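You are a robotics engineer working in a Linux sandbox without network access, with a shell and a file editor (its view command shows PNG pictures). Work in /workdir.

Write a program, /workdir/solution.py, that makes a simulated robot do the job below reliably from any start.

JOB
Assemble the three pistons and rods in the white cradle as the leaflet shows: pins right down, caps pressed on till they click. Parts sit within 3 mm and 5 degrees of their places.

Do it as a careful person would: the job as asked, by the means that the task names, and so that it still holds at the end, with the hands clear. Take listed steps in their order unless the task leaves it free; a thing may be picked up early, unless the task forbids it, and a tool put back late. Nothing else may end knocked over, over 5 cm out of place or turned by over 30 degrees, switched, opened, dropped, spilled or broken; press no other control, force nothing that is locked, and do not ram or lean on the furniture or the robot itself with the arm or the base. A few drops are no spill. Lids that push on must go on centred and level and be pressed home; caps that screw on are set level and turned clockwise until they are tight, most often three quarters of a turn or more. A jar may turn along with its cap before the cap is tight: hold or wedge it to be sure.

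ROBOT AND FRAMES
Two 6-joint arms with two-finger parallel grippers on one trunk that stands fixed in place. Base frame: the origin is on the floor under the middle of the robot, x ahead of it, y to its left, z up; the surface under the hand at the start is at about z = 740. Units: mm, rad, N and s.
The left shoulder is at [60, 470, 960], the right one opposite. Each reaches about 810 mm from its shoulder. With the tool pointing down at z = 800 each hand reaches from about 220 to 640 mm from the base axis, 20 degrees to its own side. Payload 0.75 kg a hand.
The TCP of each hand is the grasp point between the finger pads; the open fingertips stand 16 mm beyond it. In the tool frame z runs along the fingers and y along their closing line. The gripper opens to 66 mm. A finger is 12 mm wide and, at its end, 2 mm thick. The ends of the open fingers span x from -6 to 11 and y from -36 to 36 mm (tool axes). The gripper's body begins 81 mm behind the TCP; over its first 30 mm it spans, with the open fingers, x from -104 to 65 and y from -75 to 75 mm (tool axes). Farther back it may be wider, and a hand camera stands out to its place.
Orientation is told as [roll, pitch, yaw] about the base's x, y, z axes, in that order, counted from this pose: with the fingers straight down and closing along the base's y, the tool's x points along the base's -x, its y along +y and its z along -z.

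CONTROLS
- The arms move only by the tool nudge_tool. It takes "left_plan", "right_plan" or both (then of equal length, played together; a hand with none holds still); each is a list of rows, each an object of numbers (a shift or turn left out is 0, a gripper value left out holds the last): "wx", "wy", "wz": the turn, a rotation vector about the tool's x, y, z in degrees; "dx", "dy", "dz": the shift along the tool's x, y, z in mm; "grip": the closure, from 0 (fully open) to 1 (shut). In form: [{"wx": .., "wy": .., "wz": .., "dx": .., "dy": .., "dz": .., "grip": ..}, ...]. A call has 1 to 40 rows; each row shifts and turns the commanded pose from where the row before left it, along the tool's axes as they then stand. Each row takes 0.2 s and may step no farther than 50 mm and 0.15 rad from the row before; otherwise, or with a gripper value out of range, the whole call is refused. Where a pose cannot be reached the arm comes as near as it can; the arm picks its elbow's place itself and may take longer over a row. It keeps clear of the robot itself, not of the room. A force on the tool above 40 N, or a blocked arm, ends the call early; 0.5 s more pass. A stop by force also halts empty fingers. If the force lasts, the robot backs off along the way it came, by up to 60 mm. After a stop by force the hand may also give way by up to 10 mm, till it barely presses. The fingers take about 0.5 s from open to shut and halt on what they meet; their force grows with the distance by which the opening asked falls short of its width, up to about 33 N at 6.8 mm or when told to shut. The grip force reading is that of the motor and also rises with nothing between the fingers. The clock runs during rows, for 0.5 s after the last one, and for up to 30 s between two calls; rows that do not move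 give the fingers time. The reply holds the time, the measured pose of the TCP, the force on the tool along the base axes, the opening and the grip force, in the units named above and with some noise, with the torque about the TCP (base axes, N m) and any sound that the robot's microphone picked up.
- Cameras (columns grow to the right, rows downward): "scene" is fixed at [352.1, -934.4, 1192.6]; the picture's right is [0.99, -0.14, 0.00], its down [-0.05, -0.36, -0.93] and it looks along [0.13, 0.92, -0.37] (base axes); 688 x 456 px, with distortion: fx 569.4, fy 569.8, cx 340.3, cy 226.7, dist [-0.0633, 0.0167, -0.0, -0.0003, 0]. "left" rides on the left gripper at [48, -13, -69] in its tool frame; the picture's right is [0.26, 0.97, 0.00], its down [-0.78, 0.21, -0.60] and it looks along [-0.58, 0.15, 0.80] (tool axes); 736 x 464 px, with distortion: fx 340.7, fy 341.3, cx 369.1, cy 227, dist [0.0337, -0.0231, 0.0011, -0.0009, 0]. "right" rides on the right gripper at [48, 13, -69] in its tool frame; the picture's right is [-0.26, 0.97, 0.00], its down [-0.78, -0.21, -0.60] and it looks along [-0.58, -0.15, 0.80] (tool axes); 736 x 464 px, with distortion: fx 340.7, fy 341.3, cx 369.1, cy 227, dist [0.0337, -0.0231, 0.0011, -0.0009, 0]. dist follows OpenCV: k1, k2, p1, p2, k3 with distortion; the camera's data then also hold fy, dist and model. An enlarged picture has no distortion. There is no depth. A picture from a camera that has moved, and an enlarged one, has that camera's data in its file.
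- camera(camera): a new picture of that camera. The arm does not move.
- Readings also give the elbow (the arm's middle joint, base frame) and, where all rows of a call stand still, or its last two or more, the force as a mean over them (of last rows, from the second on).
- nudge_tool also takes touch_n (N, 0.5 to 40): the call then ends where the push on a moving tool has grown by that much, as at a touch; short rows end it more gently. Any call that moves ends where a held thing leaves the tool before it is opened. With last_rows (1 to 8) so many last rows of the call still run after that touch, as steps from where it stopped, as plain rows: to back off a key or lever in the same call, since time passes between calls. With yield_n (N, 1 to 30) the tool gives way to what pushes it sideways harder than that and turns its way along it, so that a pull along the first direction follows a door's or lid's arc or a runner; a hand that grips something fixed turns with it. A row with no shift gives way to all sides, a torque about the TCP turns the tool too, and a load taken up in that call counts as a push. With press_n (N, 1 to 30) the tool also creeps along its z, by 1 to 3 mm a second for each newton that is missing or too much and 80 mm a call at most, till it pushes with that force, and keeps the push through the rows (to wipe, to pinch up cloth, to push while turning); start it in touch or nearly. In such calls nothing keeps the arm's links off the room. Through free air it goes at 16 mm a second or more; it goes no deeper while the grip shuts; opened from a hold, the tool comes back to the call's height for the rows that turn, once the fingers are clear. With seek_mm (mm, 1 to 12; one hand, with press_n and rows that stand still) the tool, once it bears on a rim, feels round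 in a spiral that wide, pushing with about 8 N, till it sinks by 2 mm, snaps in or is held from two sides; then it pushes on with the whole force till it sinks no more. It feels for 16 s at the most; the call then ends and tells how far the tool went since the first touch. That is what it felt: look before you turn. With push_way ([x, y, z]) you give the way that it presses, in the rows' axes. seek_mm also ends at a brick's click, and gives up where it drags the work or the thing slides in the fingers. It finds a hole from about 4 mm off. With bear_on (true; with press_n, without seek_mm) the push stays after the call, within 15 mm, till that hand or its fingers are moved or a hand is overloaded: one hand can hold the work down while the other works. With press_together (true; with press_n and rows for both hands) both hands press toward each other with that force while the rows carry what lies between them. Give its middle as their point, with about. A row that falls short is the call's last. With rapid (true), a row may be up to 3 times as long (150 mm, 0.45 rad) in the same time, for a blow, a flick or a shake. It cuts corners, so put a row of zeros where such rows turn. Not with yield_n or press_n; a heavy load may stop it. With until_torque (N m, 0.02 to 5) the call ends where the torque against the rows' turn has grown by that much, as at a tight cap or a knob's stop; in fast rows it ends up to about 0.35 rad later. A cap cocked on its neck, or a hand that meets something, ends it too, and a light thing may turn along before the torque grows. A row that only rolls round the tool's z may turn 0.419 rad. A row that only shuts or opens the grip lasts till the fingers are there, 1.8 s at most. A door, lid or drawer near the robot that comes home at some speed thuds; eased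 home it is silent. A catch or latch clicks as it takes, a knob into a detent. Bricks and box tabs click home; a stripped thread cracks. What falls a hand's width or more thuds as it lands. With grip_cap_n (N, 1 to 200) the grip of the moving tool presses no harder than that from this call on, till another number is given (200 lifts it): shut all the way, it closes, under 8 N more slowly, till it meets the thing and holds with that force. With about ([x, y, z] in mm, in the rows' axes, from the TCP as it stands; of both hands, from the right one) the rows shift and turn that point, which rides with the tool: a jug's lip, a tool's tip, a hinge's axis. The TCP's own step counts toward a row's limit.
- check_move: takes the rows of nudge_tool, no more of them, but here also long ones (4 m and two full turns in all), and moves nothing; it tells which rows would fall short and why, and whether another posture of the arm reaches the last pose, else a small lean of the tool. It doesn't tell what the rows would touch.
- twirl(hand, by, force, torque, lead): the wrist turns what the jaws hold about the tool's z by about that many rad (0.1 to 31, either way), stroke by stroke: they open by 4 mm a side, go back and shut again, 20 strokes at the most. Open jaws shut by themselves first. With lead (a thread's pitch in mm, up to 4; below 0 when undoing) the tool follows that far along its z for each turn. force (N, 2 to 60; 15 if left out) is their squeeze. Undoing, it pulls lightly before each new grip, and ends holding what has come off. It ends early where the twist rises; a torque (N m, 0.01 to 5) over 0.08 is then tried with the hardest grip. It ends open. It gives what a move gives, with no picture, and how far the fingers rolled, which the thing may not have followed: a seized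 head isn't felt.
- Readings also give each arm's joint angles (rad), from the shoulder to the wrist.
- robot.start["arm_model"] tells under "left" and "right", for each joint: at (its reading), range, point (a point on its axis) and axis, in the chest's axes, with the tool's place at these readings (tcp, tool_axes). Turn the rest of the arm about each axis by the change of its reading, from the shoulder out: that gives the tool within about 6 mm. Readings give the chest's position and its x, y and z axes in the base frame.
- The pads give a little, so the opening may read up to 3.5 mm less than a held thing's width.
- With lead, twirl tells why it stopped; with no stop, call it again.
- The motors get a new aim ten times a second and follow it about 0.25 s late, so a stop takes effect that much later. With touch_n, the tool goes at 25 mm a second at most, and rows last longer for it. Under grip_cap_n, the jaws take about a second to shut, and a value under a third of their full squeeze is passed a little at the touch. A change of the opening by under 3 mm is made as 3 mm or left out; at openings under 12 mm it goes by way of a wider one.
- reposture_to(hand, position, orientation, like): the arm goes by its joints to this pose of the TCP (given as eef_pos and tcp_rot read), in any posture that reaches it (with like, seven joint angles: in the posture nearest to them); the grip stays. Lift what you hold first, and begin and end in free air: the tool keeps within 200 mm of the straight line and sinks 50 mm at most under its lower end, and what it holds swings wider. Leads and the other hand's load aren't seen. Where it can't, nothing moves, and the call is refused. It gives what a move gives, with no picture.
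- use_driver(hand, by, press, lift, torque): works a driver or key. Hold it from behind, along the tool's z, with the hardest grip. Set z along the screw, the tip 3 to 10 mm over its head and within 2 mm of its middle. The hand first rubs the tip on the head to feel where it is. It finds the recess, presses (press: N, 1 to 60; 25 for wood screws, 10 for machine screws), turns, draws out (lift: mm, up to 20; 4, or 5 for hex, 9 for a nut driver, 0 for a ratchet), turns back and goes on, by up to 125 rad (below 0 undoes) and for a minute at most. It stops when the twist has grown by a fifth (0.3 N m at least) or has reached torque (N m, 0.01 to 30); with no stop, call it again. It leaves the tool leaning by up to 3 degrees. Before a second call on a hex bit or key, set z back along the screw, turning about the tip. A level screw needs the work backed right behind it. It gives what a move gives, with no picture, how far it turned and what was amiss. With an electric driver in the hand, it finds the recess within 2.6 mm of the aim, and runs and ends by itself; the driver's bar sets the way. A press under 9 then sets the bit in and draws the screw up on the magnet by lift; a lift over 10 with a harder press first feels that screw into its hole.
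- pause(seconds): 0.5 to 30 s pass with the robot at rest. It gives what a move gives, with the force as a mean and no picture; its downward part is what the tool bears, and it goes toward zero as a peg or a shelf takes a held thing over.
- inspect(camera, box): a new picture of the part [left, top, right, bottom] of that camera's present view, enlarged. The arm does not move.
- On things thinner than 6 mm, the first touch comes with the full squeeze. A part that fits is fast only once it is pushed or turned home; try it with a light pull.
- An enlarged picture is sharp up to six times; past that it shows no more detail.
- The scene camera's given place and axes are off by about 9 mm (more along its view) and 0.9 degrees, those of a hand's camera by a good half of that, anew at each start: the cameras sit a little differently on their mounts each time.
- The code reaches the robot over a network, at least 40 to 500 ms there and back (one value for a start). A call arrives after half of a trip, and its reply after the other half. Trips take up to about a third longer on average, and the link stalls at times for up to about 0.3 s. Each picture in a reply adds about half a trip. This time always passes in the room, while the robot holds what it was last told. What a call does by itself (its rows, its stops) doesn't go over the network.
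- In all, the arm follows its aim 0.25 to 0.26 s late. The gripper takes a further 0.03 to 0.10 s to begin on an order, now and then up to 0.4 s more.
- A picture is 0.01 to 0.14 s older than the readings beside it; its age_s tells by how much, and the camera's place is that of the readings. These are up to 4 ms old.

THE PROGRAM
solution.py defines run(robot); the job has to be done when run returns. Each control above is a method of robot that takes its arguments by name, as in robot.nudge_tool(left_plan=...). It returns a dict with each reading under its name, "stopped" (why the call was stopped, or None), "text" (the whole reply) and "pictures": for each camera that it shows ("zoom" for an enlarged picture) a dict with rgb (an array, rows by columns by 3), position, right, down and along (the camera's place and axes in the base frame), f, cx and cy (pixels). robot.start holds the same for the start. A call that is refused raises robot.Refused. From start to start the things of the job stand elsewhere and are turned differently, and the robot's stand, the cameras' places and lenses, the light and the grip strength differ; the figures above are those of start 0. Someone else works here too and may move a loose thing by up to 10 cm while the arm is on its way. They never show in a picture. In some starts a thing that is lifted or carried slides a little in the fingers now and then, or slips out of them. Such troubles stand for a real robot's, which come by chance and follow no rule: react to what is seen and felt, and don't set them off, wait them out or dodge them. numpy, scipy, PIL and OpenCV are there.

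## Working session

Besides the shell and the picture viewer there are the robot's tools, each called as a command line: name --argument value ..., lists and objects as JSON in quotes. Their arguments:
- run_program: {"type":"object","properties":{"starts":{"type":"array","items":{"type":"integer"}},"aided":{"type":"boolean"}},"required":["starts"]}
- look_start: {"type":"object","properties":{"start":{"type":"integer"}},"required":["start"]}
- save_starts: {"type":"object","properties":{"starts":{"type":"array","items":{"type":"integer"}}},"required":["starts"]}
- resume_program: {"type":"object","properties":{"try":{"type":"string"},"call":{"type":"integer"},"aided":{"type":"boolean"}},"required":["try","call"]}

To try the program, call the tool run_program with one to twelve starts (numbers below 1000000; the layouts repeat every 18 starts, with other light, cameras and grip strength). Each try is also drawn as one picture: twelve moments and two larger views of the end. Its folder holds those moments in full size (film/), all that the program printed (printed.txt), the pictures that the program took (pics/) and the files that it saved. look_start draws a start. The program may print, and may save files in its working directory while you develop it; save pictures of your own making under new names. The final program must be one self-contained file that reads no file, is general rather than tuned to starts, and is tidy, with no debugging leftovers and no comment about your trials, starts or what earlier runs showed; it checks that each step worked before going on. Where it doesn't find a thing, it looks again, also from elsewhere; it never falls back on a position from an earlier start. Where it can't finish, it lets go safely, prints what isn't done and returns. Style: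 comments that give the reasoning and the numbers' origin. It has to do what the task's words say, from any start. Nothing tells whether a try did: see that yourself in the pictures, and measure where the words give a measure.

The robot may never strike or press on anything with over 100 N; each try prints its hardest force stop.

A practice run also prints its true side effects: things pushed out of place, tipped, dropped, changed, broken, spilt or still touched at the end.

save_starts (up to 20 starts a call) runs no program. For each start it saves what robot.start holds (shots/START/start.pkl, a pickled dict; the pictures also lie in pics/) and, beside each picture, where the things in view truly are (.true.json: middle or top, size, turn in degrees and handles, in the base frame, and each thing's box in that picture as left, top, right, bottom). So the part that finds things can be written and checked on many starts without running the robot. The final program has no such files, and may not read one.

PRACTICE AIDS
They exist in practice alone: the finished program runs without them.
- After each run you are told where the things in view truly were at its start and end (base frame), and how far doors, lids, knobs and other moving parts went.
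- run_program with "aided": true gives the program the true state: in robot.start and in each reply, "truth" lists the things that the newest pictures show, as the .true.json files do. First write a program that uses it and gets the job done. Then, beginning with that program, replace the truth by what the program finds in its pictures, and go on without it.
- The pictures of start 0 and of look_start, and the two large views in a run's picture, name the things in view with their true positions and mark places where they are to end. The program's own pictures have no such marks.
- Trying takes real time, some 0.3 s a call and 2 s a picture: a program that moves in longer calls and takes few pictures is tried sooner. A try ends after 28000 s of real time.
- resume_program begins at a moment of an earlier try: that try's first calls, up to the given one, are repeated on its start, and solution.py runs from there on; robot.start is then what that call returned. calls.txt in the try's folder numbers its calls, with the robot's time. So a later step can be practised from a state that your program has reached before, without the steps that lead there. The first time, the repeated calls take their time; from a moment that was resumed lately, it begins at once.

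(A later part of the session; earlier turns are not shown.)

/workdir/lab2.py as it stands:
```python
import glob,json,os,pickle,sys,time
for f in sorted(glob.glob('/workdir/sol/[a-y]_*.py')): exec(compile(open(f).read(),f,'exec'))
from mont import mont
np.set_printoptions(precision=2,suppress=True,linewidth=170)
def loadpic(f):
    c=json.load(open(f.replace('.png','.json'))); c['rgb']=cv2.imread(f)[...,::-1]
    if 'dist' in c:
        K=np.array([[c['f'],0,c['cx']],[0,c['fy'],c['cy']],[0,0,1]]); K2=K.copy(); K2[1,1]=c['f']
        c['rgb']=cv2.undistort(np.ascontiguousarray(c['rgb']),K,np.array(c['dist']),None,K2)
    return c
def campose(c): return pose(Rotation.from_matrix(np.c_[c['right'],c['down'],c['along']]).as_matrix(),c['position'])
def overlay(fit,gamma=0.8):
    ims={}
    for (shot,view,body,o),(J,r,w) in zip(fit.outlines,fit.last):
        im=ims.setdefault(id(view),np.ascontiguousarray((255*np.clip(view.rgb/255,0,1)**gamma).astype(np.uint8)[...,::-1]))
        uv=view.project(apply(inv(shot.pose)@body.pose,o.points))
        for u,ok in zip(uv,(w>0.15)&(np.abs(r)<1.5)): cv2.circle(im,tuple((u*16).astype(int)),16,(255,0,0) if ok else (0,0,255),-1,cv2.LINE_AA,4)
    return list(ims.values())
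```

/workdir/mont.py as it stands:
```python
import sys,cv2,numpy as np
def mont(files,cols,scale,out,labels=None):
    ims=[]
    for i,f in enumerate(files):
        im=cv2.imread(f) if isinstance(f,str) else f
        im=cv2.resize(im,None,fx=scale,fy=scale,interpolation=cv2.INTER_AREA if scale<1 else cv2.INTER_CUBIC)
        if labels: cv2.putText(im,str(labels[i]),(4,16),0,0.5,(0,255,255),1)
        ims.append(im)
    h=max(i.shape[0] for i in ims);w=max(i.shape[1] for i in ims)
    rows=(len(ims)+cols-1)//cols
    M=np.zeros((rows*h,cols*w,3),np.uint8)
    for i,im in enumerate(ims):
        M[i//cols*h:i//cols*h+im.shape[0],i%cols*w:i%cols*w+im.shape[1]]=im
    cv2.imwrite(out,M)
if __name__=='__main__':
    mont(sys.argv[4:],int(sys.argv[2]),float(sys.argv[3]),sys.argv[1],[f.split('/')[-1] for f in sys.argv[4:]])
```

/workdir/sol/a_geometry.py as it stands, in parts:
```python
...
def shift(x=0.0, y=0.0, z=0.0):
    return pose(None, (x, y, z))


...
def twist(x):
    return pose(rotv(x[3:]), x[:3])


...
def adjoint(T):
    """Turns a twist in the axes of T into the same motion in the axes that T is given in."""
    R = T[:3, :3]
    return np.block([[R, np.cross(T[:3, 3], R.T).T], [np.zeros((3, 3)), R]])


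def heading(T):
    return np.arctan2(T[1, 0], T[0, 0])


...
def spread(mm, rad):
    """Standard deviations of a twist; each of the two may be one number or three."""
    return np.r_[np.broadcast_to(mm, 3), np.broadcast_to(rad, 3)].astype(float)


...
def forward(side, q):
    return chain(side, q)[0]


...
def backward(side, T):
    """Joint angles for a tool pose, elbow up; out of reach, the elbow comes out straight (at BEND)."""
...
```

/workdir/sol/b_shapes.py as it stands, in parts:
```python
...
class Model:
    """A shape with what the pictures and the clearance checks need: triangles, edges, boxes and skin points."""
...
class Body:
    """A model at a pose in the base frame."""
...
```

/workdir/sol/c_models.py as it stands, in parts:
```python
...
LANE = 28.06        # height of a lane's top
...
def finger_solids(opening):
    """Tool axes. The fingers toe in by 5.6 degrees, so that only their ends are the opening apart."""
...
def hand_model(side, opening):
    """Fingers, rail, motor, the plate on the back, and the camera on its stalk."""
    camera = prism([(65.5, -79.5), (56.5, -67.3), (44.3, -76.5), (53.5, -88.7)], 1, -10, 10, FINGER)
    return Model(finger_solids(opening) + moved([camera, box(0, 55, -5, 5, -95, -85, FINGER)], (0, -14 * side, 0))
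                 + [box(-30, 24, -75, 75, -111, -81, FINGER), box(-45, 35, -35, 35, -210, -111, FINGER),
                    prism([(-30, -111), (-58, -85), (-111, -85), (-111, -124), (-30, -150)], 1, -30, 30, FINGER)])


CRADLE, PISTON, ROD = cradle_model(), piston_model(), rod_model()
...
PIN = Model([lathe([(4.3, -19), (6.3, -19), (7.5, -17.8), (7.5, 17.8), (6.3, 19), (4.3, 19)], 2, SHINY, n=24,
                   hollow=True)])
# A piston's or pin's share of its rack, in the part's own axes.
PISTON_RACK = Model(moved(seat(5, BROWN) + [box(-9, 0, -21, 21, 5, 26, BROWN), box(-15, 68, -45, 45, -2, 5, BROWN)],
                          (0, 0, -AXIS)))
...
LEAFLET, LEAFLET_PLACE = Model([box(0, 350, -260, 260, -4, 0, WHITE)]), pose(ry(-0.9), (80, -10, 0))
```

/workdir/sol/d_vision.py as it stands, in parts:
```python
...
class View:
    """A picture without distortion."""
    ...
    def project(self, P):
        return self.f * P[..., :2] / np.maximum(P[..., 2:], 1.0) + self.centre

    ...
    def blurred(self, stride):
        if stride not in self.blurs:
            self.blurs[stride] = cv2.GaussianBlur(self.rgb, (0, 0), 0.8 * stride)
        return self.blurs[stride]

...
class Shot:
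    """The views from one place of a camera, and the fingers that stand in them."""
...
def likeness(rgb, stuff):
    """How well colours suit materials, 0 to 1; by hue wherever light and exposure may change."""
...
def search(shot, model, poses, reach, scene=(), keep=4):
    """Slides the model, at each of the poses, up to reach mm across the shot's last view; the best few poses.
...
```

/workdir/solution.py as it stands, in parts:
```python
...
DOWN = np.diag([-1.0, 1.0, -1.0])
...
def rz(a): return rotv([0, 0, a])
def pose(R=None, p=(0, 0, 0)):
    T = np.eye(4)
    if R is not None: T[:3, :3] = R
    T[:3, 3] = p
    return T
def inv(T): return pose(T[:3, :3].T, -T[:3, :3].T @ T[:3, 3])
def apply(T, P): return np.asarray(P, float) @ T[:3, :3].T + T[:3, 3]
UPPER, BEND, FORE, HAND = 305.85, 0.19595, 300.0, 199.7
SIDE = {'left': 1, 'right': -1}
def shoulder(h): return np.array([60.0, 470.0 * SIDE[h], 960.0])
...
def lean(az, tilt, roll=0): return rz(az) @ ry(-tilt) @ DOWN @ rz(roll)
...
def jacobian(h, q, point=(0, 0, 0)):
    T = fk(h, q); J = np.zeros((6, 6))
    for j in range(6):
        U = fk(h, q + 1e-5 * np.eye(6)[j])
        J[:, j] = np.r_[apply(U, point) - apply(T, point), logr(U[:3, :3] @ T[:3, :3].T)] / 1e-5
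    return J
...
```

View /workdir/viz/m1.png

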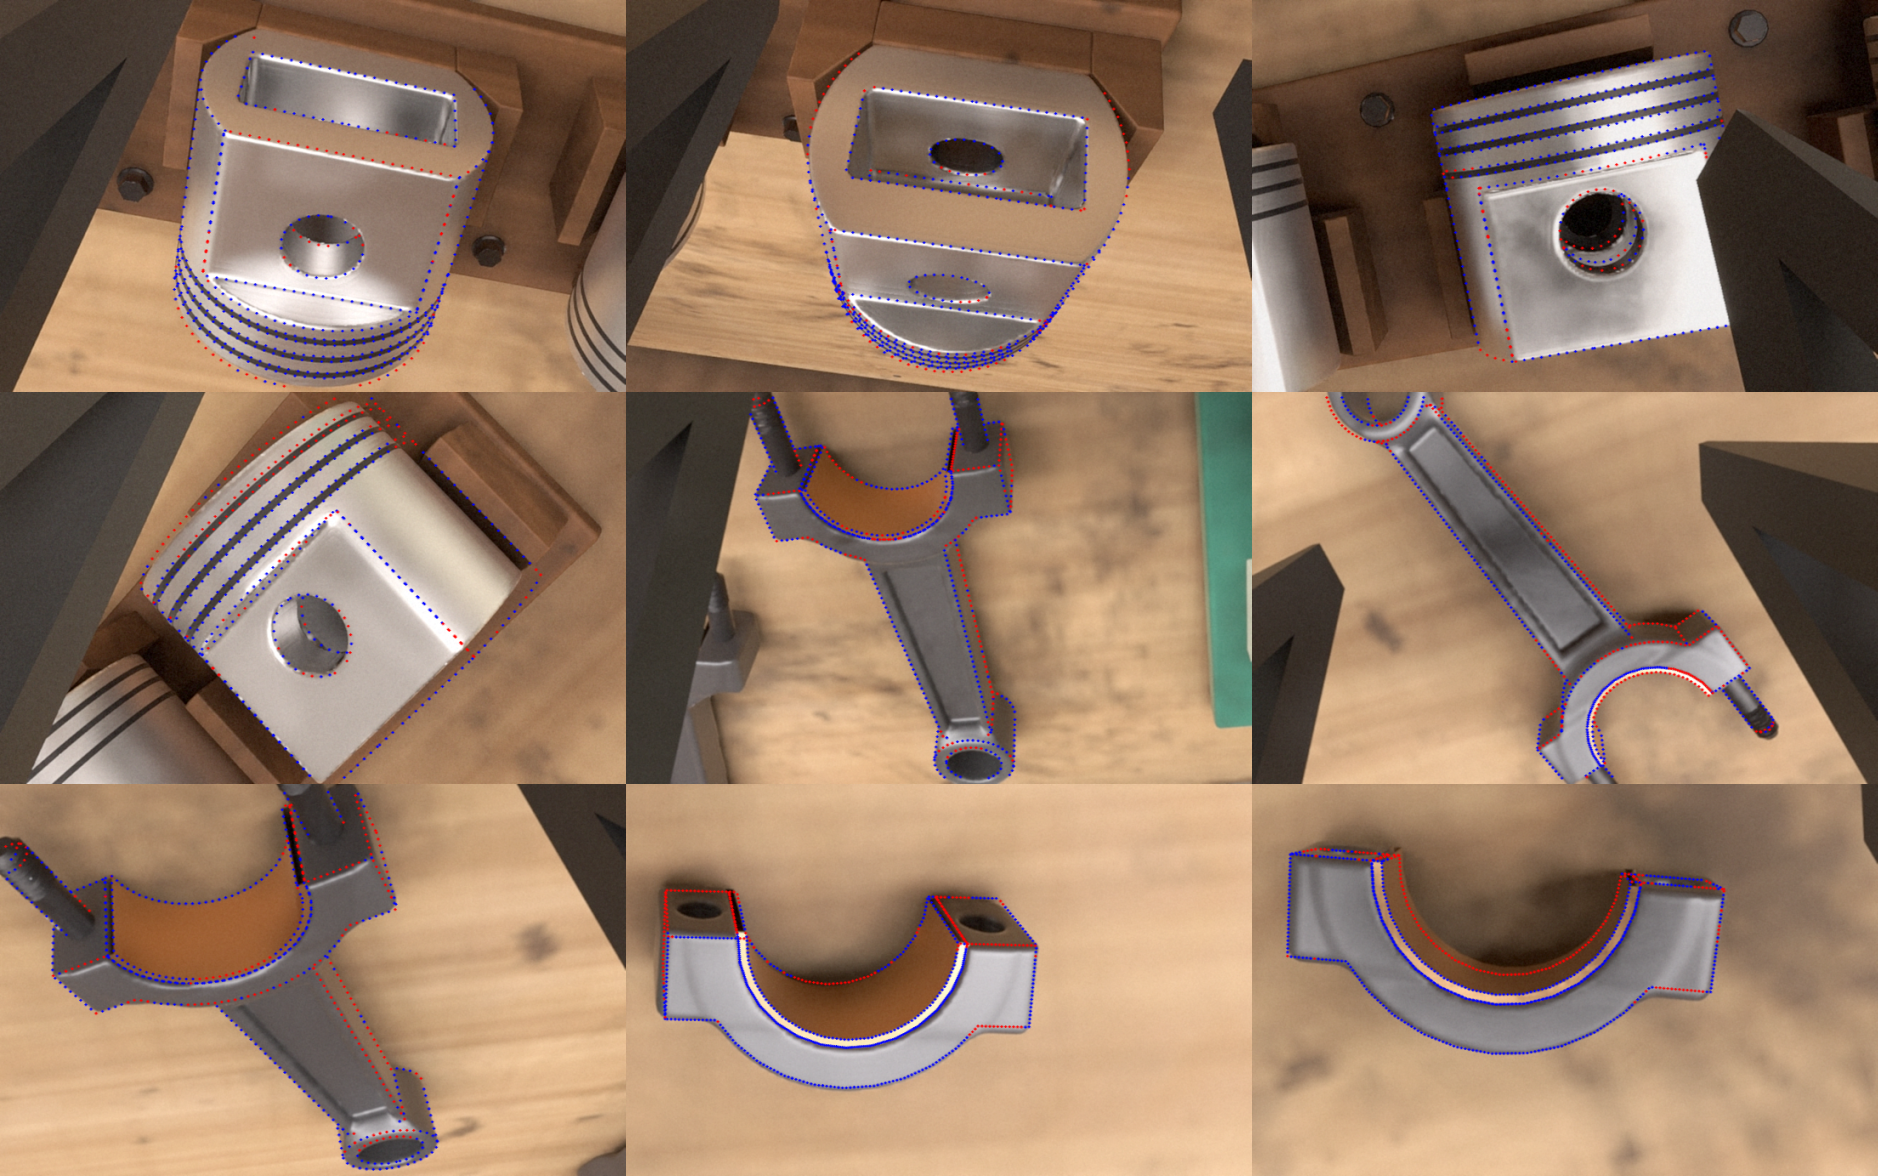

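```bash
cd /workdir && sed -i 's/PISTON_RACK = Model(moved(seat(5, BROWN) + \[box(-9, 0, -21, 21, 5, 26, BROWN), box(-15, 68, -45, 45, -2, 5, BROWN)\],/PISTON_RACK = Model(moved(seat(5, BROWN) + [box(-6, 68, -45, 45, -2, 5, BROWN)],/' sol/c_models.py && cat > sol/e_arm.py <<'EOF'
# ------------------------------------------------------------------------------------------------ one arm

class Trouble(Exception):
    """A step went wrong in a way that a new look and a new try may mend."""


# By how much a joint comes to rest beside its aim (rad): sag, and friction against the way it last went. These are
# the means of slow moves to and fro; each arm goes on to learn its own.
SAG = np.array([0, 22, 7, 0, 2, 0]) / 1000
FRICTION = np.array([5.5, 16, 7, 3, 2, 4]) / 1000


def camera_pose(picture):
    axes = np.c_[picture["right"], picture["down"], picture["along"]]
    return pose(Rotation.from_matrix(axes).as_matrix(), picture["position"])


class Arm:
    """Takes and tells true poses: the readings are off by an angle at each joint, which calibrate() finds."""

    def __init__(self, cell, name):
        self.cell, self.name, self.side = cell, name, SIDE[name]
        self.lens = cell.robot.start["pictures"][name]
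        self.mount = inv(self.read_pose()) @ camera_pose(self.lens)
        self.offset, self.way = np.zeros(6), np.zeros(6)
        self.sag, self.friction = SAG.copy(), FRICTION.copy()
        self.load = self.hold = None        # the part in the fingers, and its pose in the tool's axes
        self.hands = {}
        self.take_up(self.read_joints() - self.sag)

    def read(self, what):
        return self.cell.reading[f"{self.name}_{what}"]

    def read_pose(self):
        return pose(Rotation.from_euler("xyz", self.read("tcp_rot")).as_matrix() @ DOWN, self.read("eef_pos"))

    def read_joints(self):
        """From the pose, which reads ten times finer than the joints' own readings."""
        return backward(self.side, self.read_pose())

    @property
    def joints(self):
        return self.read_joints() + self.offset

    @property
    def tool(self):
        return forward(self.side, self.joints)

    @property
    def opening(self):
        return self.read("gripper_width")

    def hand(self, opening=None):
        """Models of the fingers alone and of the whole hand."""
        opening = round(2 * (self.opening if opening is None else opening)) / 2
        if opening not in self.hands:
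            self.hands[opening] = Model(finger_solids(opening)), hand_model(self.side, opening)
        return self.hands[opening]

    def body(self):
        return Body(self.hand()[1], self.tool)

    def ease(self, T):
        """How far (rad) the joints at this pose stay from their limits and from a straight elbow or wrist."""
        q = backward(self.side, T)
        elbow = min(q[2], q[2] - self.offset[2]) - BEND
        q = q - self.offset
        return min(elbow, q[4], 2.2 - q[4], 1.25 - q[1], 2.2 - abs(q[3]), 3.1 - abs(q[5]))

    # -------------------------------------------------------------------------------------------- moving

    def take_up(self, aim):
        """Sets the commanded pose outright; rows are only steps from it."""
        T = forward(self.side, aim)
        turn = Rotation.from_matrix(T[:3, :3] @ DOWN).as_euler("xyz")
        self.cell.call("reposture_to", hand=self.name, position=T[:3, 3].tolist(), orientation=turn.tolist())
        self.aim = aim

    def send(self, aims, grip=None):
        """Commands these joint aims, one row each."""
        for first in range(0, len(aims), 40):
            batch = aims[first:first + 40]
            poses = [forward(self.side, q) for q in [self.aim, *batch]]
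            steps = [gap(A, B) * spread(1, 180 / np.pi) for A, B in zip(poses, poses[1:])]
            rows = [dict(zip(("dx", "dy", "dz", "wx", "wy", "wz"), step.tolist())) for step in steps]
            if grip is not None:
                rows[0]["grip"] = float(grip)
            stopped = self.cell.call("nudge_tool", **{self.name + "_plan": rows})["stopped"]
            self.aim = batch[-1]
            if stopped:
                self.way[:] = 0
                self.take_up(self.read_joints() - self.sag)
                raise Trouble(f"the {self.name} arm was stopped: {stopped}")
        if self.load:
            self.load.pose = self.tool @ self.hold

    def open_to(self, opening):
        self.send([self.aim], grip=1 - opening / 66)

    def follow(self, path, speed):
        """Goes through true joint vectors, at up to speed mm a row, easing in and out."""
        start = self.joints
        path = np.array([start, *path])
        poses = [forward(self.side, q) for q in path]
        # A turn counts as a shift at 300 mm from its axis.
        legs = [np.linalg.norm(gap(A, B) * spread(1, 300)) + 1e-6 for A, B in zip(poses, poses[1:])]
        run = np.r_[0, np.cumsum(legs)]
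        n = int(np.ceil(1.6 * run[-1] / speed))
        marks = run[-1] * (1 - np.cos(np.pi * np.arange(n + 1) / n)) / 2
        rows = np.array([np.interp(marks, run, column) for column in path.T]).T
        aims = []
        for step, q in zip(np.diff(rows, axis=0), rows[1:]):
            self.way = np.clip(self.way + step / 0.001, -1, 1)
            aims.append(q - self.offset - self.sag + self.way * self.friction)
        self.send(aims)
        # What the joints that went far enough fell short by tells their sag at this posture.
        moved_far = np.abs(path[-1] - path[max(0, len(path) - 4)]) > 0.02
        self.sag += 0.5 * moved_far * np.clip(self.joints - path[-1], -0.01, 0.01) * (SAG > 0.005)

    def line(self, A, B):
        """True joint vectors along the straight line from one tool pose to another."""
        x = gap(A, B)
        n = int(np.linalg.norm(x * spread(1, 300)) / 10) + 1
        return [backward(self.side, A @ twist(x * i / n)) for i in range(1, n + 1)]

    def settle(self, goal, point=(0, 0, 0), within=0.5, tries=10):
        """Brings a point of the tool to where it is at the goal, joint by joint; gives what is left, in mm."""
        want, stuck = backward(self.side, goal), np.zeros(6)
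        for attempt in range(tries + 1):
            miss = apply(goal, point) - apply(self.tool, point)
            left = np.linalg.norm(miss)
            if attempt == tries or (left < within and np.linalg.norm(gap(self.tool, goal)[3:]) < 0.02):
                return left
            before = self.joints
            step = want - before
            lever = np.maximum(np.linalg.norm(jacobian(self.side, before, apply(goal, point))[:3], axis=0), 40)
            way = np.sign(step) * (np.abs(step) * lever > 0.4 * within)
            # A joint that turns back first has its friction to take up; one that has stuck gets a little more.
            stuck *= way == self.way
            extra = 0.8 * self.friction * (way - self.way) + 0.12 * self.friction * stuck * way
            self.send([self.aim + np.abs(way) * (step + extra)])
            self.way = np.where(way != 0, way, self.way)
            stuck = (stuck + 1) * ((self.joints - before) * way < 0.3 * np.abs(step)) * np.abs(way)

    def glide(self, goal, speed=12):
        self.follow(self.line(self.tool, goal), speed)

    # -------------------------------------------------------------------------------------------- looking

    def shoot(self, *targets):
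        """The whole view, and an enlarged one for each target (a place and how many mm across)."""
        camera, lens = self.tool @ self.mount, self.lens
        size = np.array(lens["rgb"].shape[1::-1])
        boxes = [[0, 0, *size]]
        for place, across in targets:
            P = apply(inv(camera), place)
            middle = lens["f"] * P[:2] / max(P[2], 1) + (lens["cx"], lens["cy"])
            # Enlarging shows more detail up to six times.
            half = size / 2 * np.clip(across * lens["f"] / max(P[2], 1) / size[1], 1 / 6, 1)
            if half[0] < 0.38 * size[0] and (middle > 0).all() and (middle < size).all():
                middle = np.clip(middle, half, size - half)
                boxes.append([*(middle - half), *(middle + half)])
        replies = [self.cell.call("inspect", camera=self.name, box=[int(v) for v in b]) for b in boxes]
        return Shot(camera, [View(r["pictures"]["zoom"]) for r in replies], (self.hand()[0], inv(self.mount)))

    def sight(self, target, azimuth, tilt, distance):
        """The tool pose that shows a place in the upper part of the picture, which the fingers leave free."""
        R = lean(azimuth, tilt)
        ray = self.mount[:3, :3] @ (0, -0.34, 0.94)
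        return pose(R, target - R @ (self.mount[:3, 3] + distance * ray))

    def bearing(self, place):
        """The azimuth of a place from this arm's shoulder."""
        way = np.asarray(place) - shoulder(self.side)
        return np.arctan2(way[1], way[0])


EOF
cat > sol/f_cell.py <<'EOF'
# ------------------------------------------------------------------------------------------------ the workplace

CAMERA_SPREAD = spread(0.7, 0.003)      # of a calibrated hand camera's pose, from the residuals of calibrations


def green_patch(shot):
    """Where on the table the largest patch of green lies, which is the cradle's plate; None if there is none."""
    view = shot.views[0]
    mask = (likeness(view.blurred(1), GREEN) > 0.5).astype(np.uint8)
    mask = cv2.morphologyEx(mask, cv2.MORPH_OPEN, np.ones((3, 3)))
    v, u = np.nonzero(mask)
    if len(u) < 300:
        return None
    P = on_plane(shot, view, np.c_[u, v], TABLE + 7)
    # The leaflet's drawings are green too, but seem to lie farther off than any place that an arm can reach.
    P = P[P[:, 0] < 720]
    return (np.percentile(P, 3, axis=0) + np.percentile(P, 97, axis=0)) / 2 if len(P) > 300 else None


def on_plane(shot, view, uv, height):
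    """Where the rays through these pixels come down to a height."""
    rays = view.rays(uv) @ shot.pose[:3, :3].T
    return shot.pose[:3, 3] + rays * ((height - shot.pose[2, 3]) / np.minimum(rays[:, 2], -1e-3))[:, None]


class Cell:
    """The robot and what is known of the things round it."""

    def __init__(self, robot):
        self.robot, self.reading, self.heard = robot, robot.start, ""
        self.cradle = self.leaflet = None
        self.racks, self.parts = [], []
        self.arms = [Arm(self, name) for name in SIDE]

    def call(self, control, **arguments):
        reply = getattr(self.robot, control)(**arguments)
        if "left_eef_pos" in reply:
            self.reading = reply
        return reply

    def other(self, arm):
        return self.arms[1 - self.arms.index(arm)]

    def things(self):
        return [b for b in (self.cradle, self.leaflet) if b] + self.racks + self.parts

    def place_cradle(self, T):
        self.cradle = self.cradle or Body(CRADLE, T)
        self.cradle.pose = T
        self.leaflet = Body(LEAFLET, T @ LEAFLET_PLACE)

    # -------------------------------------------------------------------------------------------- keeping clear

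    def clearance(self, points, bodies):
        """The least distance from these points to the table and to these bodies, up to 40 mm."""
        least = min(40.0, points[:, 2].min() - TABLE)
        for body in bodies:
            near = points[np.linalg.norm(points - body.middle, axis=1) < body.model.radius + least]
            if len(near):
                least = min(least, body.distance(near).min())
        return least

    def swept(self, arm, path, bodies):
        """The clearance of hand and load at each joint vector of a path."""
        points = arm.hand()[1].skin
        if arm.load:
            points = np.r_[points, apply(arm.hold, arm.load.model.skin)]
        return np.array([self.clearance(apply(forward(arm.side, q), points), bodies) for q in path])

    def routes(self, arm, goal):
        """Ways to a pose: up, across and down again, from the lowest to the highest."""
        for height in (0, 70, 100, 130, 170, 220):
            A, B = (shift(z=max(0, TABLE + height - T[2, 3])) @ T for T in (arm.tool, goal))
            if min(arm.ease(A), arm.ease(B)) < min(0.15, arm.ease(arm.tool), arm.ease(goal)) - 0.01:
                continue
            qa, qb = backward(arm.side, A), backward(arm.side, B)
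            across = np.linspace(qa, qb, int(np.abs(qb - qa).max() / 0.03) + 2)
            yield arm.line(arm.tool, A) + list(across[1:]) + arm.line(B, goal)

    def travel(self, arm, goal):
        """Takes a hand to a pose by the lowest way that keeps 18 mm clear, which is twice what the tool strays."""
        things, other = [b for b in self.things() if b is not arm.load], self.other(arm)
        for path in self.routes(arm, goal):
            room = self.swept(arm, path, things)
            # Near both ends the way only has to lead away from whatever is close there.
            rise = 3.0 * np.arange(len(path))
            if (room >= np.minimum(18, np.minimum(room[0] - 1 + rise, room[-1] - 1 + rise[::-1]))).all():
                break
        else:
            raise Trouble(f"no free way for the {arm.name} hand")
        if self.hands_meet(arm, path):
            self.park(other)
        arm.follow(path, 25 if arm.load else 36)

    def hands_meet(self, arm, path):
        other, skin = self.other(arm).body(), arm.hand()[1].skin[::5]
        return any(other.distance(apply(forward(arm.side, q), skin)).min() < 45 for q in path[::-2])

    def park(self, arm):
        """Hand up and out to its own side."""
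        goal = pose(lean(-0.3 * arm.side, 0), (340, 380 * arm.side, 960))
        if np.linalg.norm(arm.tool[:3, 3] - goal[:3, 3]) > 30:
            self.travel(arm, goal)

    # -------------------------------------------------------------------------------------------- calibration

    def fit_mount(self, arm, shots):
        """The camera's true place on the hand, from the fingers in its pictures; it is some 3 mm off each way."""
        best = None
        for guess in itertools.product((-3, 3), repeat=3):
            fingers = Body(Model(finger_solids(arm.opening)[::2]), np.eye(4))
            camera = Shot(shift(*guess) @ arm.mount, [s.views[0] for s in shots], (PIN, shift(z=-100)))
            fit = Fit([camera], {camera: spread(5, 0.006)}, [fingers], [fingers], 3.0)
            if best is None or fit.share[fingers] > best[0]:
                best = fit.share[fingers], camera.pose, fit.doubt[camera]
            if best[0] > 0.6:
                break
        return best

    def find_cradle(self, arm):
        """The first sight of the cradle, while the camera's pose is still off by degrees."""
        for y, z in ((20, 960), (120, 1000), (-100, 1000)):
            self.travel(arm, pose(lean(-0.2 * arm.side, 0.1), (400, y * arm.side, z)))
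            shot = arm.shoot()
            patch = green_patch(shot)
            if patch is None:
                continue
            guesses = [pose(rz(yaw), (*patch[:2], TABLE)) @ shift(50) for yaw in np.arange(-0.4, 0.41, 0.04)]
            fits = []
            for T in search(shot, CRADLE, guesses, 70):
                body = Body(CRADLE, T)
                fits.append((Fit([shot], {body: spread(30, 0.1)}, [], [body], 8.0).share[body], body.pose))
            share, T = max(fits, key=lambda f: f[0], default=(0, None))
            if share > 0.5:
                return shot, T
        raise Trouble("the cradle is not to be seen")

    def calibrate(self):
        """Finds each arm's joint offsets and camera mount, and the cradle, from views of the cradle."""
        sights, mounts = [], {}
        for arm in self.arms:
            self.park(self.other(arm))
            shot, seen = self.find_cradle(arm)
            if self.cradle is None:
                self.place_cradle(pose(rz(heading(seen)), (*seen[:2, 3], TABLE)))
            share, arm.mount, doubt = self.fit_mount(arm, [shot])
            mounts[arm] = arm.mount, np.linalg.inv(doubt + np.diag(spread(0.2, 0.002) ** 2))
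            shot.pose = self.cradle.pose @ inv(seen) @ shot.pose
            # Azimuth beside the bearing, tilt, distance and point of aim: the postures of the work, and some more.
            views = [None, (0, 0.1, 240, -90, 0), (0.1, 0.6, 200, -30, 45), (-0.7, 0.7, 190, -20, 60),
                     (-0.7, 0.3, 170, -70, 80), (0, 0.85, 180, 0, 10), (0.6, 0.4, 220, -80, 30),
                     (0, 0.35, 160, -120, 0), (-0.5, 0.9, 230, 0, 90), (-0.3, 0.1, 250, -100, 110)]
            for view in views:
                if view:
                    turn, tilt, distance, x, y = view
                    target = apply(self.cradle.pose, (x, y * arm.side, LANE))
                    goal = arm.sight(target, arm.bearing(target) - turn * arm.side, tilt, distance)
                    while arm.ease(goal) < 0.3 and goal[0, 3] > 350:
                        goal = shift(-8, 8 * arm.side) @ goal
                    self.travel(arm, goal)
                    shot = arm.shoot()
                few = sum(s[0] is arm for s in sights) < 3
                fit = Fit([shot], {shot: spread(20, 0.05)}, [self.cradle], [self.cradle], 6.0 if few else 2.5)
                if fit.share[self.cradle] > 0.45:
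                    sights.append((arm, arm.read_joints(), inv(self.cradle.pose) @ shot.pose,
                                   np.linalg.inv(fit.doubt[shot] + np.diag(spread(0.3, 0.0015) ** 2))))
                    self.solve(sights, mounts)
            if sum(s[0] is arm for s in sights) < 5:
                raise Trouble(f"the {arm.name} arm could not be calibrated")
        return sights

    def solve(self, sights, mounts):
        """Least squares for the cradle's pose, the offsets and the mounts, over all sights of the cradle so far."""
        level = pose(rz(heading(self.cradle.pose)), (*self.cradle.pose[:2, 3], TABLE))
        for _ in range(4):
            H, b = np.zeros((30, 30)), np.zeros(30)

            def add(columns, J, info, error):
                H[np.ix_(columns, columns)] += J.T @ info @ J
                b[columns] -= J.T @ info @ error

            add(np.r_[:6], np.eye(6), np.diag(spread((50, 50, 1), (1e-4, 1e-4, 0.1)) ** -2), gap(level, self.cradle.pose))
            for arm, first in zip(self.arms, (6, 18)):
                add(np.r_[first:first + 6], np.eye(6), np.diag(spread(0.025, 0.06) ** -2), arm.offset)
                mount, info = mounts.get(arm, (arm.mount, np.eye(6)))
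                add(np.r_[first + 6:first + 12], np.eye(6), info, gap(mount, arm.mount))
                for _, q, seen, info in (s for s in sights if s[0] is arm):
                    camera = forward(arm.side, q + arm.offset) @ arm.mount
                    J = np.kron(np.eye(2), camera[:3, :3].T) @ jacobian(arm.side, q + arm.offset, camera[:3, 3])
                    error = gap(self.cradle.pose @ seen, camera)
                    # A sight that disagrees with the rest counts for less.
                    doubted = info / (1 + error @ info @ error / 30 * (len(sights) > 4))
                    add(np.r_[:6, first:first + 12], np.c_[-adjoint(inv(seen)), J, np.eye(6)], doubted, error)
            x = np.linalg.solve(H, b)
            self.place_cradle(self.cradle.pose @ twist(x[:6]))
            for arm, first in zip(self.arms, (6, 18)):
                arm.offset = arm.offset + x[first:first + 6]
                arm.mount = arm.mount @ twist(x[first + 6:first + 12])


EOF
cat > dev.py <<'EOF'


# ---- development only
import pickle, time, traceback, os
np.set_printoptions(precision=2, suppress=True, linewidth=190)
DEG = spread(1, 180 / np.pi)
NCALL = [0]
_call = Cell.call
def call(self, control, **a):
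    r = _call(self, control, **a); NCALL[0] += 1
    if r['stopped']: print('STOP', NCALL[0], r['stopped'])
    known = ('t:', 'left_', 'right_', 'chest', 'left joints', 'right joints')
    if control != 'inspect':
        extra = [l for l in r['text'].split('\n') if l and not l.startswith(known)]
        if extra: print('  TEXT', NCALL[0], extra)
    return r
Cell.call = call
def overlay(fit, gamma=0.8):
    ims = {}
    for (shot, view, body, o), (J, r, w) in zip(fit.outlines, fit.last):
        im = ims.setdefault(id(view), np.ascontiguousarray((255 * np.clip(view.rgb / 255, 0, 1) ** gamma).astype(np.uint8)[..., ::-1]))
        uv = view.project(apply(inv(shot.pose) @ body.pose, o.points))
        for u, ok in zip(uv, (w > 0.15) & (np.abs(r) < 1.5)): cv2.circle(im, tuple((u * 16).astype(int).tolist()), 16, (255, 0, 0) if ok else (0, 0, 255), -1, cv2.LINE_AA, 4)
    return list(ims.values())
def save_fit(fit, tag):
    for i, im in enumerate(overlay(fit)): cv2.imwrite(f'o{NCALL[0]:04d}_{tag}_{i}.jpg', im, [cv2.IMWRITE_JPEG_QUALITY, 85])
def report(cell, sights):
    print('cradle', cell.cradle.pose[:3, 3], np.degrees(heading(cell.cradle.pose)).round(2))
    for arm in cell.arms:
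        E = np.array([gap(cell.cradle.pose @ s[2] @ inv(arm.mount), forward(arm.side, s[1] + arm.offset)) * DEG for s in sights if s[0] is arm])
        print(arm.name, len(E), 'off', (arm.offset * 1000).round(), 'mount', arm.mount[:3, 3], 'rms', np.sqrt((E ** 2).mean(0)), 'sag', (arm.sag * 1000).round())
EOF
cat > exp.py <<'EOF'
def run(robot):
    _fm=Cell.fit_mount
    def fm(s,a,sh):
        r=_fm(s,a,sh); print('mount',a.name,round(r[0],2),gap(a.mount,r[1])*DEG,r[1][:3,3],np.sqrt(np.diag(r[2]))*DEG); return r
    Cell.fit_mount=fm
    cell=Cell(robot); t=time.time()
    S=cell.calibrate(); report(cell,S); print('calls',NCALL,time.time()-t)
    arm=cell.arms[1]; rng=np.random.default_rng(0)
    _send=Arm.send; log=[]
    def send(s,aims,grip=None): _send(s,aims,grip); log.append((s.aim.copy(),s.joints))
    Arm.send=send; out=[]
    for i in range(14):
        p=apply(cell.cradle.pose,(rng.uniform(-100,20),rng.uniform(-95,-60),100))
        G=pose(lean(arm.bearing(p)-rng.choice([0,.6]),rng.uniform(.75,.95)),p)
        cell.travel(arm,shift(z=30)@G); e0=(arm.tool[:3,3]-G[:3,3]-(0,0,30)); log.clear(); arm.glide(G); arm.settle(G,(15,0,20),0.4)
        print(e0.round(1),np.array([np.linalg.norm(apply(forward(arm.side,q),(15,0,20))-apply(G,(15,0,20))) for a,q in log]).round(1)); out.append((backward(arm.side,G),list(log)))
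    pickle.dump(out,open('settle.pkl','wb'))
EOF
cat > mk.sh <<'EOF'
#!/bin/bash
# mk.sh [extra files]: builds solution.py
cd /workdir; cat sol/[a-y]_*.py "$@" > solution.py; python3 -c "import solution"
EOF
chmod +x mk.sh; ./mk.sh dev.py exp.py
```

```text
(no output)
```

run_program --starts '[0,11]'

```text
start 0: the program ran to its end; ended at 246 s after 195 calls; force stops 0; side effects: none; picture: runs/013_start0/film.png
truly, at the start (base frame, mm): piston middle [571.0, 422.0, 779.0], turned -83.0 degrees; connecting rod middle [641.0, -169.0, 748.0], turned -83.0 degrees; gudgeon pin middle [445.0, 344.0, 763.0], turned -83.0 degrees; piston middle [582.0, 332.0, 779.0], turned -83.0 degrees; connecting rod middle [696.0, -252.0, 748.0], turned -97.0 degrees; gudgeon pin middle [451.0, 296.0, 763.0], turned -83.0 degrees; piston middle [593.0, 243.0, 779.0], turned -83.0 degrees; connecting rod middle [640.0, -374.0, 748.0], turned -62.0 degrees; gudgeon pin middle [457.0, 249.0, 763.0], turned -83.0 degrees; big-end cap middle [388.0, -166.0, 748.0], turned -94.0 degrees; big-end cap middle [579.0, -249.0, 748.0], turned -90.0 degrees; big-end cap middle [518.0, -374.0, 748.0], turned -107.0 degrees
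truly, at the end (base frame, mm): piston middle [571.0, 422.0, 779.0], turned -83.0 degrees; connecting rod middle [641.0, -169.0, 748.0], turned -83.0 degrees; gudgeon pin middle [445.0, 344.0, 763.0], turned -83.0 degrees; piston middle [582.0, 332.0, 779.0], turned -83.0 degrees; connecting rod middle [696.0, -252.0, 748.0], turned -97.0 degrees; gudgeon pin middle [451.0, 296.0, 763.0], turned -83.0 degrees; piston middle [593.0, 243.0, 779.0], turned -83.0 degrees; connecting rod middle [640.0, -374.0, 748.0], turned -62.0 degrees; gudgeon pin middle [457.0, 249.0, 763.0], turned -83.0 degrees; big-end cap middle [388.0, -166.0, 748.0], turned -94.0 degrees; big-end cap middle [579.0, -249.0, 748.0], turned -90.0 degrees; big-end cap middle [518.0, -374.0, 748.0], turned -107.0 degrees; leaflet middle [811.0, 43.0, 873.0], turned -81.0 degrees
mount left 0.76 [-5.31 -1.83 -5.4  -0.13 -0.07  0.36] [ 50.89 -19.02 -72.14] [0.38 0.19 0.3  0.16 0.23 0.09]
mount right 0.77 [0.76 2.77 5.24 0.1  0.01 0.53] [ 42.41  11.69 -65.95] [0.33 0.24 0.25 0.18 0.23 0.09]
cradle [605.21  30.03 740.35] 6.42
left 10 off [ 9. -1.  4. -3.  9. 28.] mount [ 50.8  -18.88 -71.9 ] rms [0.56 0.32 1.13 0.13 0.1  0.07] sag [ 0. 17. 11.  0.  2.  0.]
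right 10 off [-12.   4.  -1.  13.  53. -96.] mount [ 42.3   11.67 -65.76] rms [0.67 0.73 0.82 0.19 0.1  0.06] sag [ 0. 22.  8.  0.  2.  0.]
calls [45] 90.75279784202576
[-3.2 -0.8 -3.8] [5.4 3.6 2.4 2.7 3.5 4.9 2.6 1.7 2.7 1.6 2.7]
[-2.9 -0.8 -7.4] [4.9 1.8 2.9 0.9 4.  3.  1.2 1.5 1.4 1.4 1.1]
[-1.3 -2.2 -4.7] [2.3 4.4 1.7 1.2 2.2 3.3 1.9 2.9 1.4 1.1 0.9]
[-0.7 -0.2 -2.8] [6.  2.9 2.7 1.9 1.3 0.8 1.  1.2 0.7 1.1 2.6]
[ 0.3 -1.  -3. ] [1.7 4.5 1.1 1.8 0.6 4.1 2.2 2.3 1.9 1.5 2.1]
[1.7 0.7 3.3] [2.5 0.5 2.5 0.9 1.9 0.9 3.  1.8 1.9 2.5 5. ]
[0.2 2.6 2.1] [1.8 1.  3.3 1.2 0.6 2.5 1.8 1.4 1.5 1.8 2.3]
[-1.  -0.1 -3.1] [3.2 3.7 0.3]
[ 0.  -2.  -1.4] [4.2 7.3 2.1 3.8 2.3 5.4 5.2 1.7 2.6 2.  2.8]
[0.3 1.6 4.8] [0.3]
[ 0.8 -1.5  4.1] [2.7 1.8 1.5 2.5 1.5 1.2 1.5 2.  1.2 1.9 2.7]
[ 1.2 -1.4  1.5] [3.2 3.4 1.1 2.  1.9 3.2 1.6 2.3 1.9 1.9 2.4]
[ 1.  -1.8  1.2] [1.6 3.  1.3 1.8 2.7 1.9 1.7 1.2 1.6 2.8 2.2]
[1.8 0.6 4.3] [3.3 1.9 2.1 1.  1.2 0.7 2.3 2.9 2.6 3.1 1.6]

start 11: the program ran to its end; ended at 260 s after 213 calls; force stops 0; side effects: none; picture: runs/013_start11/film.png
truly, at the start (base frame, mm): piston middle [627.0, 345.0, 779.0], turned -90.0 degrees; connecting rod middle [674.0, -246.0, 748.0], turned -80.0 degrees; gudgeon pin middle [492.0, 285.0, 763.0], turned -90.0 degrees; piston middle [626.0, 255.0, 779.0], turned -90.0 degrees; connecting rod middle [595.0, -347.0, 748.0], turned -87.0 degrees; gudgeon pin middle [492.0, 237.0, 763.0], turned -90.0 degrees; piston middle [625.0, 165.0, 779.0], turned -90.0 degrees; connecting rod middle [583.0, -432.0, 748.0], turned -87.0 degrees; gudgeon pin middle [491.0, 189.0, 763.0], turned -90.0 degrees; big-end cap middle [411.0, -244.0, 748.0], turned -78.0 degrees; big-end cap middle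 [418.0, -360.0, 748.0], turned -67.0 degrees; big-end cap middle [468.0, -465.0, 748.0], turned -71.0 degrees
truly, at the end (base frame, mm): piston middle [627.0, 345.0, 779.0], turned -90.0 degrees; connecting rod middle [674.0, -246.0, 748.0], turned -80.0 degrees; gudgeon pin middle [492.0, 285.0, 763.0], turned -90.0 degrees; piston middle [626.0, 255.0, 779.0], turned -90.0 degrees; connecting rod middle [595.0, -347.0, 748.0], turned -87.0 degrees; gudgeon pin middle [492.0, 237.0, 763.0], turned -90.0 degrees; piston middle [625.0, 165.0, 779.0], turned -90.0 degrees; connecting rod middle [583.0, -432.0, 748.0], turned -87.0 degrees; gudgeon pin middle [491.0, 189.0, 763.0], turned -90.0 degrees; big-end cap middle [411.0, -244.0, 748.0], turned -78.0 degrees; big-end cap middle [418.0, -360.0, 748.0], turned -67.0 degrees; big-end cap middle [468.0, -465.0, 748.0], turned -71.0 degrees; leaflet middle [827.0, 48.0, 873.0], turned -84.0 degrees
mount left 0.75 [-1.04 -3.73  3.8   0.06 -0.13  0.11] [ 48.33 -13.69 -63.26] [0.44 0.3  0.31 0.23 0.27 0.15]
mount right 0.52 [ 1.21 -7.67 -4.87  0.13 -0.03 -0.03] [ 56.62  16.01 -68.11] [0.55 0.29 0.32 0.24 0.3  0.17]
cradle [620.44 -39.59 740.12] -0.01
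left 10 off [-10.   1.  -1.   6.   6.  17.] mount [ 48.14 -12.88 -63.43] rms [0.62 0.33 1.33 0.12 0.05 0.1 ] sag [ 0. 19.  9.  0.  2.  0.]
right 10 off [-13.  -2.  -5.  54.  -8.  20.] mount [ 57.37  16.38 -69.48] rms [1.01 0.71 1.13 0.13 0.14 0.1 ] sag [ 0. 21. 12.  0.  2.  0.]
calls [45] 86.63901019096375
[-0.5  0.4 -1. ] [2.8 2.7 1.2 1.6 1.8 1.6 1.  4.7 4.5 2.1 1.6]
[-0.3 -0.4 -1.7] [1.3 1.8 0.5 1.  0.8 0.9 1.5 1.8 0.6 1.  1.9]
[-1.   0.6 -1.4] [2.2 1.7 1.3 2.7 1.8 2.  2.2 1.1 2.4 2.  1.5]
[0.9 3.1 3.5] [1.2 1.9 3.9 0.9 1.4 1.5 1.  1.3 3.1 2.2 3.6]
[-0.7 -1.1 -1.5] [2.3 1.1 1.6 1.4 1.7 1.8 3.7 2.7 3.7 4.4 2.7]
[0.8 1.3 3.9] [2.6 2.4 3.9 2.7 2.1 1.5 1.6 1.6 3.  2.1 1.8]
[-1.5  0.8  2.4] [1.7 0.7 1.3 2.  1.4 1.4 1.4 2.1 1.3 3.6 0.9]
[ 0.   1.3 -1.9] [4.3 1.5 1.9 1.2 1.1 0.9 3.7 3.  2.4 1.6 1.6]
[ 0.4 -0.2 -2.8] [4.  2.9 1.7 1.7 2.4 1.9 2.1 1.2 1.8 4.5 3.3]
[-1.3  1.4  3.6] [5.5 1.6 1.7 1.6 0.8 0.9 1.5 1.  2.3 1.7 1.5]
[0.8 0.9 5.8] [2.2 1.6 1.1 2.7 0.5 1.9 2.1 1.6 1.2 0.9 2.7]
[-1.1  1.4  2. ] [3.  2.  1.5 1.7 2.1 2.5 1.9 1.8 2.6 3.  0.8]
[-1.   0.6 -3.6] [2.3 1.7 0.5 1.6 0.9 2.6 2.5 3.  1.9 1.5 1.2]
[-1.7  0.1  2.2] [3.2 1.6 1.  0.5 0.9 0.7 2.3 2.  3.1 1.  0.6]
```

```bash
cd /workdir && cat > t14.py <<'EOF'
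from lab2 import *
np.set_printoptions(precision=1)
for G,log in pickle.load(open('runs/013_start11/settle.pkl','rb'))[:4]:
    print(G.round(2).tolist())
    for a,q in log: print('  aim',(a-G)*1000,'  q',(q-G)*1000)
EOF
python3 t14.py
```

```text
[0.57, 0.74, 1.38, 0.0, 0.27, -0.0]
  aim [  7.6  -3.   -0.1 -51.    4.  -23.5]   q [ -0.6   8.   -9.3  18.6   8.9 -19.3]
  aim [ 17.  -36.7   9.2 -74.4  -4.9   2.2]   q [ -0.8  -5.7  11.9 -15.7  -5.3   9. ]
  aim [ 18.4  -5.4 -13.9 -53.9   3.6 -13.2]   q [-1.2 -3.1  2.5  0.1 -0.1 10.5]
  aim [ 20.9  -2.3 -16.5 -53.9   3.6 -24.2]   q [ 2.   0.3  0.8  3.1 -0.3  1. ]
  aim [ 10.1 -28.3 -17.3 -61.8   3.6 -24.2]   q [ 2.4  1.  -2.5  1.9 -0.6 -9.2]
  aim [  7.1 -31.2  -3.6 -61.8   3.6  -8.6]   q [ -2.5   0.8  -3.    6.6   0.4 -10.7]
  aim [ 18.4 -35.8   0.2 -68.3   3.6   2.6]   q [  0.8   0.6  -2.3 -24.    0.8  30.1]
  aim [  8.8 -42.1   4.2 -39.5  -0.3 -33.9]   q [  2.1  -4.2  -1.6  19.8  -2.5 -18.8]
  aim [  6.  -12.3   8.4 -64.1   5.4  -8.6]   q [ -6.8  -5.6  12.6  13.9  -4.6 -15.2]
  aim [ 21.7  -4.9 -15.5 -78.3  10.2   7. ]   q [  4.5   2.7  -1.5 -29.8   4.1  26.7]
  aim [  8.3 -33.2  -2.8 -43.7   2.9 -26.1]   q [ 1.6  2.8 -1.2  1.6 -1.5  5.2]
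[0.58, 0.81, 1.3, -0.0, 0.16, -0.0]
  aim [ 18.6  -7.   -1.6 -57.    4.  -15.5]   q [  3.9  -0.2  -0.3 -42.1   3.7  42.5]
  aim [  5.8  -7.   -1.3 -10.1   0.2 -64.5]   q [  0.7  -1.2   1.2  35.1  -1.5 -32.1]
  aim [  5.2  -5.8 -13.7 -50.    4.9 -26. ]   q [-0.6 -0.2  0.6 -0.6 -0.6 -2.5]
  aim [ 14.6  -5.6 -14.3 -50.    4.9 -26. ]   q [-1.1  1.6 -3.  -3.9  1.6  5.7]
  aim [ 16.4 -32.8  -0.1 -41.3   0.1 -38.1]   q [-1.5  2.2 -2.9 12.9  0.2 -9.7]
  aim [ 19.3 -36.9   3.7 -59.    0.1 -22. ]   q [ -0.2   1.7  -3.7 -13.9   2.5   8.3]
  aim [ 19.3 -42.5   9.1 -40.3  -2.4 -36.7]   q [ -1.4  -2.9   3.8  24.5  -6.9 -26.5]
  aim [ 20.7 -14.   -5.8 -69.6   7.7  -3.8]   q [  0.3  -4.5   5.4 -27.9   4.2  27.9]
  aim [ 11.6  -7.6 -12.1 -36.9   0.3 -38.1]   q [  0.5  -0.9  -0.7 -11.5   1.9  14.3]
  aim [ 10.4  -6.7  -0.2 -25.4  -1.6 -52.4]   q [ -0.6   0.1   3.4  40.   -5.7 -46.2]
  aim [ 19.8  -6.7 -14.8 -70.2   7.3   0.2]   q [ 0.   1.2  0.8 -7.6  3.5 11.1]
[0.74, 0.87, 1.21, -1.13, 0.65, 1.57]
  aim [ 10.4  -6.9  -1.6 -57.    4.  -15.5]   q [ 0.9 -2.8  6.9  1.6 -7.7  0.8]
  aim [  7.2  -4.1 -19.7 -58.5  14.9 -15.5]   q [-0.6  3.8 -6.5 -1.3  7.7  4.3]
  aim [ 16.6 -33.5  -1.9 -52.4   4.  -26.2]   q [ -0.8   3.3  -6.6  15.4   0.5 -12. ]
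  aim [ 18.  -38.7   5.5 -72.6   4.   -7.9]   q [ 1.6  3.9 -9.2 -6.8  3.7  4.8]
  aim [  7.6 -46.5  16.4 -61.    0.3 -19.1]   q [ 1.3 -5.8  8.7 -1.6 -5.3  6.7]
  aim [  5.7 -15.1  -3.6 -59.5   8.8 -26.3]   q [-1.8 -5.7  4.2  2.3 -2.6 -8.3]
  aim [ 16.2  -7.6  -7.7 -66.5  11.4 -11.6]   q [-2.1  2.  -4.6  0.3  4.9 -5.5]
  aim [ 19.  -35.2   8.  -66.5   3.3  -6. ]   q [ 1.7  3.5 -5.5 -2.9  3.2  1.5]
  aim [  8.5 -40.6  14.4 -58.9   0.1  -6. ]   q [ 1.9 -0.8  2.6  1.7 -5.5  4.4]
  aim [  5.9 -14.2   0.6 -65.3   8.8 -16.8]   q [-0.8 -1.6  4.6  2.7  1.4  0.7]
  aim [ 15.5 -10.7  -4.9 -68.4   4.2 -16.8]   q [-0.7 -1.7  3.4 -8.2  1.2  2.3]
[0.83, 0.68, 1.5, -0.98, 0.6, 1.5]
  aim [  8.1  -5.1   3.  -57.    4.  -15.5]   q [ 0.6  1.5 -0.2  0.7 -2.4  0.6]
  aim [  7.  -32.3   3.  -57.    9.6 -15.5]   q [ 0.2  1.9  0.6  3.4  2.5 -3. ]
  aim [  7.  -36.1  -8.8 -60.4   3.9 -15.5]   q [ 1.  -6.9  0.6 -0.3  1.1 -1.7]
  aim [  6.1  -3.6 -10.2 -60.4   2.8 -15.5]   q [-1.5  2.  -3.1  3.6 -3.1 -5.9]
  aim [ 16.3 -31.2   4.1 -64.    9.1  -9.6]   q [ 0.1  3.1 -4.8  2.8 10.1 -1.6]
  aim [ 16.3 -36.3   9.8 -67.1  -4.3  -9.6]   q [-0.6  0.2 -4.2  8.1 -2.  -5.4]
  aim [ 16.9 -36.3  15.7 -75.9   0.9  -4.2]   q [-1.3 -0.3  0.8 -6.3 -3.5 -2.9]
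  aim [ 18.8 -10.4   3.7 -64.8   4.7  -4.2]   q [ -0.2  -0.9   2.8 -15.6  -2.   16.5]
  aim [ 18.8  -7.5  -0.  -48.8   6.6 -27.1]   q [ 0.1  1.5  4.5  3.2 -3.1 -1.3]
  aim [ 18.8 -34.7  -6.2 -56.8  10.  -27.1]   q [  0.5   2.6  -0.7   6.    3.7 -14. ]
  aim [  9.5 -39.2   5.7 -63.2   3.1  -6.8]   q [ 0.2 -5.4  1.5 -3.2 -7.7  6.3]
```

```bash
cd /workdir && cat > exp.py <<'EOF'
def run(robot):
    cell=Cell(robot); arm=cell.arms[1]; cell.park(cell.arms[0])
    T=pose(lean(0.6,0.5),[500,-80,860]); cell.travel(arm,T); out=[]
    E=np.array([0.02,-0.5,0.6])
    for ax,ds in ((0,[0]*6),(2,range(26)),(1,range(26)),(0,range(26))):
        for d in ds:
            e=E.copy(); e[ax]+=d/1000; G=pose(Rotation.from_euler('xyz',e).as_matrix()@DOWN,T[:3,3]); q=backward(-1,G)
            b=np.array([.03,.06,.05,.05,.05,.05])
            arm.send([q-b]); arm.send([q-b*.5,q-b*.25,q-b*.1,q]); out.append((q,arm.read_joints(),e,arm.read('tcp_rot'),arm.read('eef_pos')))
    pickle.dump(out,open('settle.pkl','wb'))
EOF
./mk.sh dev.py exp.py
cat > t14.py <<'EOF'
from lab2 import *
np.set_printoptions(precision=0)
L=pickle.load(open(sys.argv[1]+'/settle.pkl','rb'))
Q=np.array([(q-a)*1000 for a,q,*_ in L]); E=np.array([(np.array(r)-e)*1000 for _,_,e,r,_ in L]); P=np.array([l[4] for l in L])
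im=np.full((900,1400,3),255,np.uint8)
for j,A in enumerate(list(Q.T)+list(E.T)+list(P.T*5)):
    y0=j//2*150+75; x=j%2*700+10+np.arange(len(A))*680/len(A)
    cv2.polylines(im,[np.c_[x,y0-(A-A.mean())*5].astype(np.int32)],False,(0,0,255),1)
    for k in (6,32,58): cv2.line(im,(int(x[k]),y0-50),(int(x[k]),y0+50),(200,200,200))
    cv2.putText(im,f'{"q1 q2 q3 q4 q5 q6 roll pitch yaw x y z".split()[j]} sd {A.std():.1f}',(j%2*700+20,y0-55),0,.5,(0,0,0))
cv2.imwrite('viz/m1.png',im)
EOF
```

```text
(no output)
```

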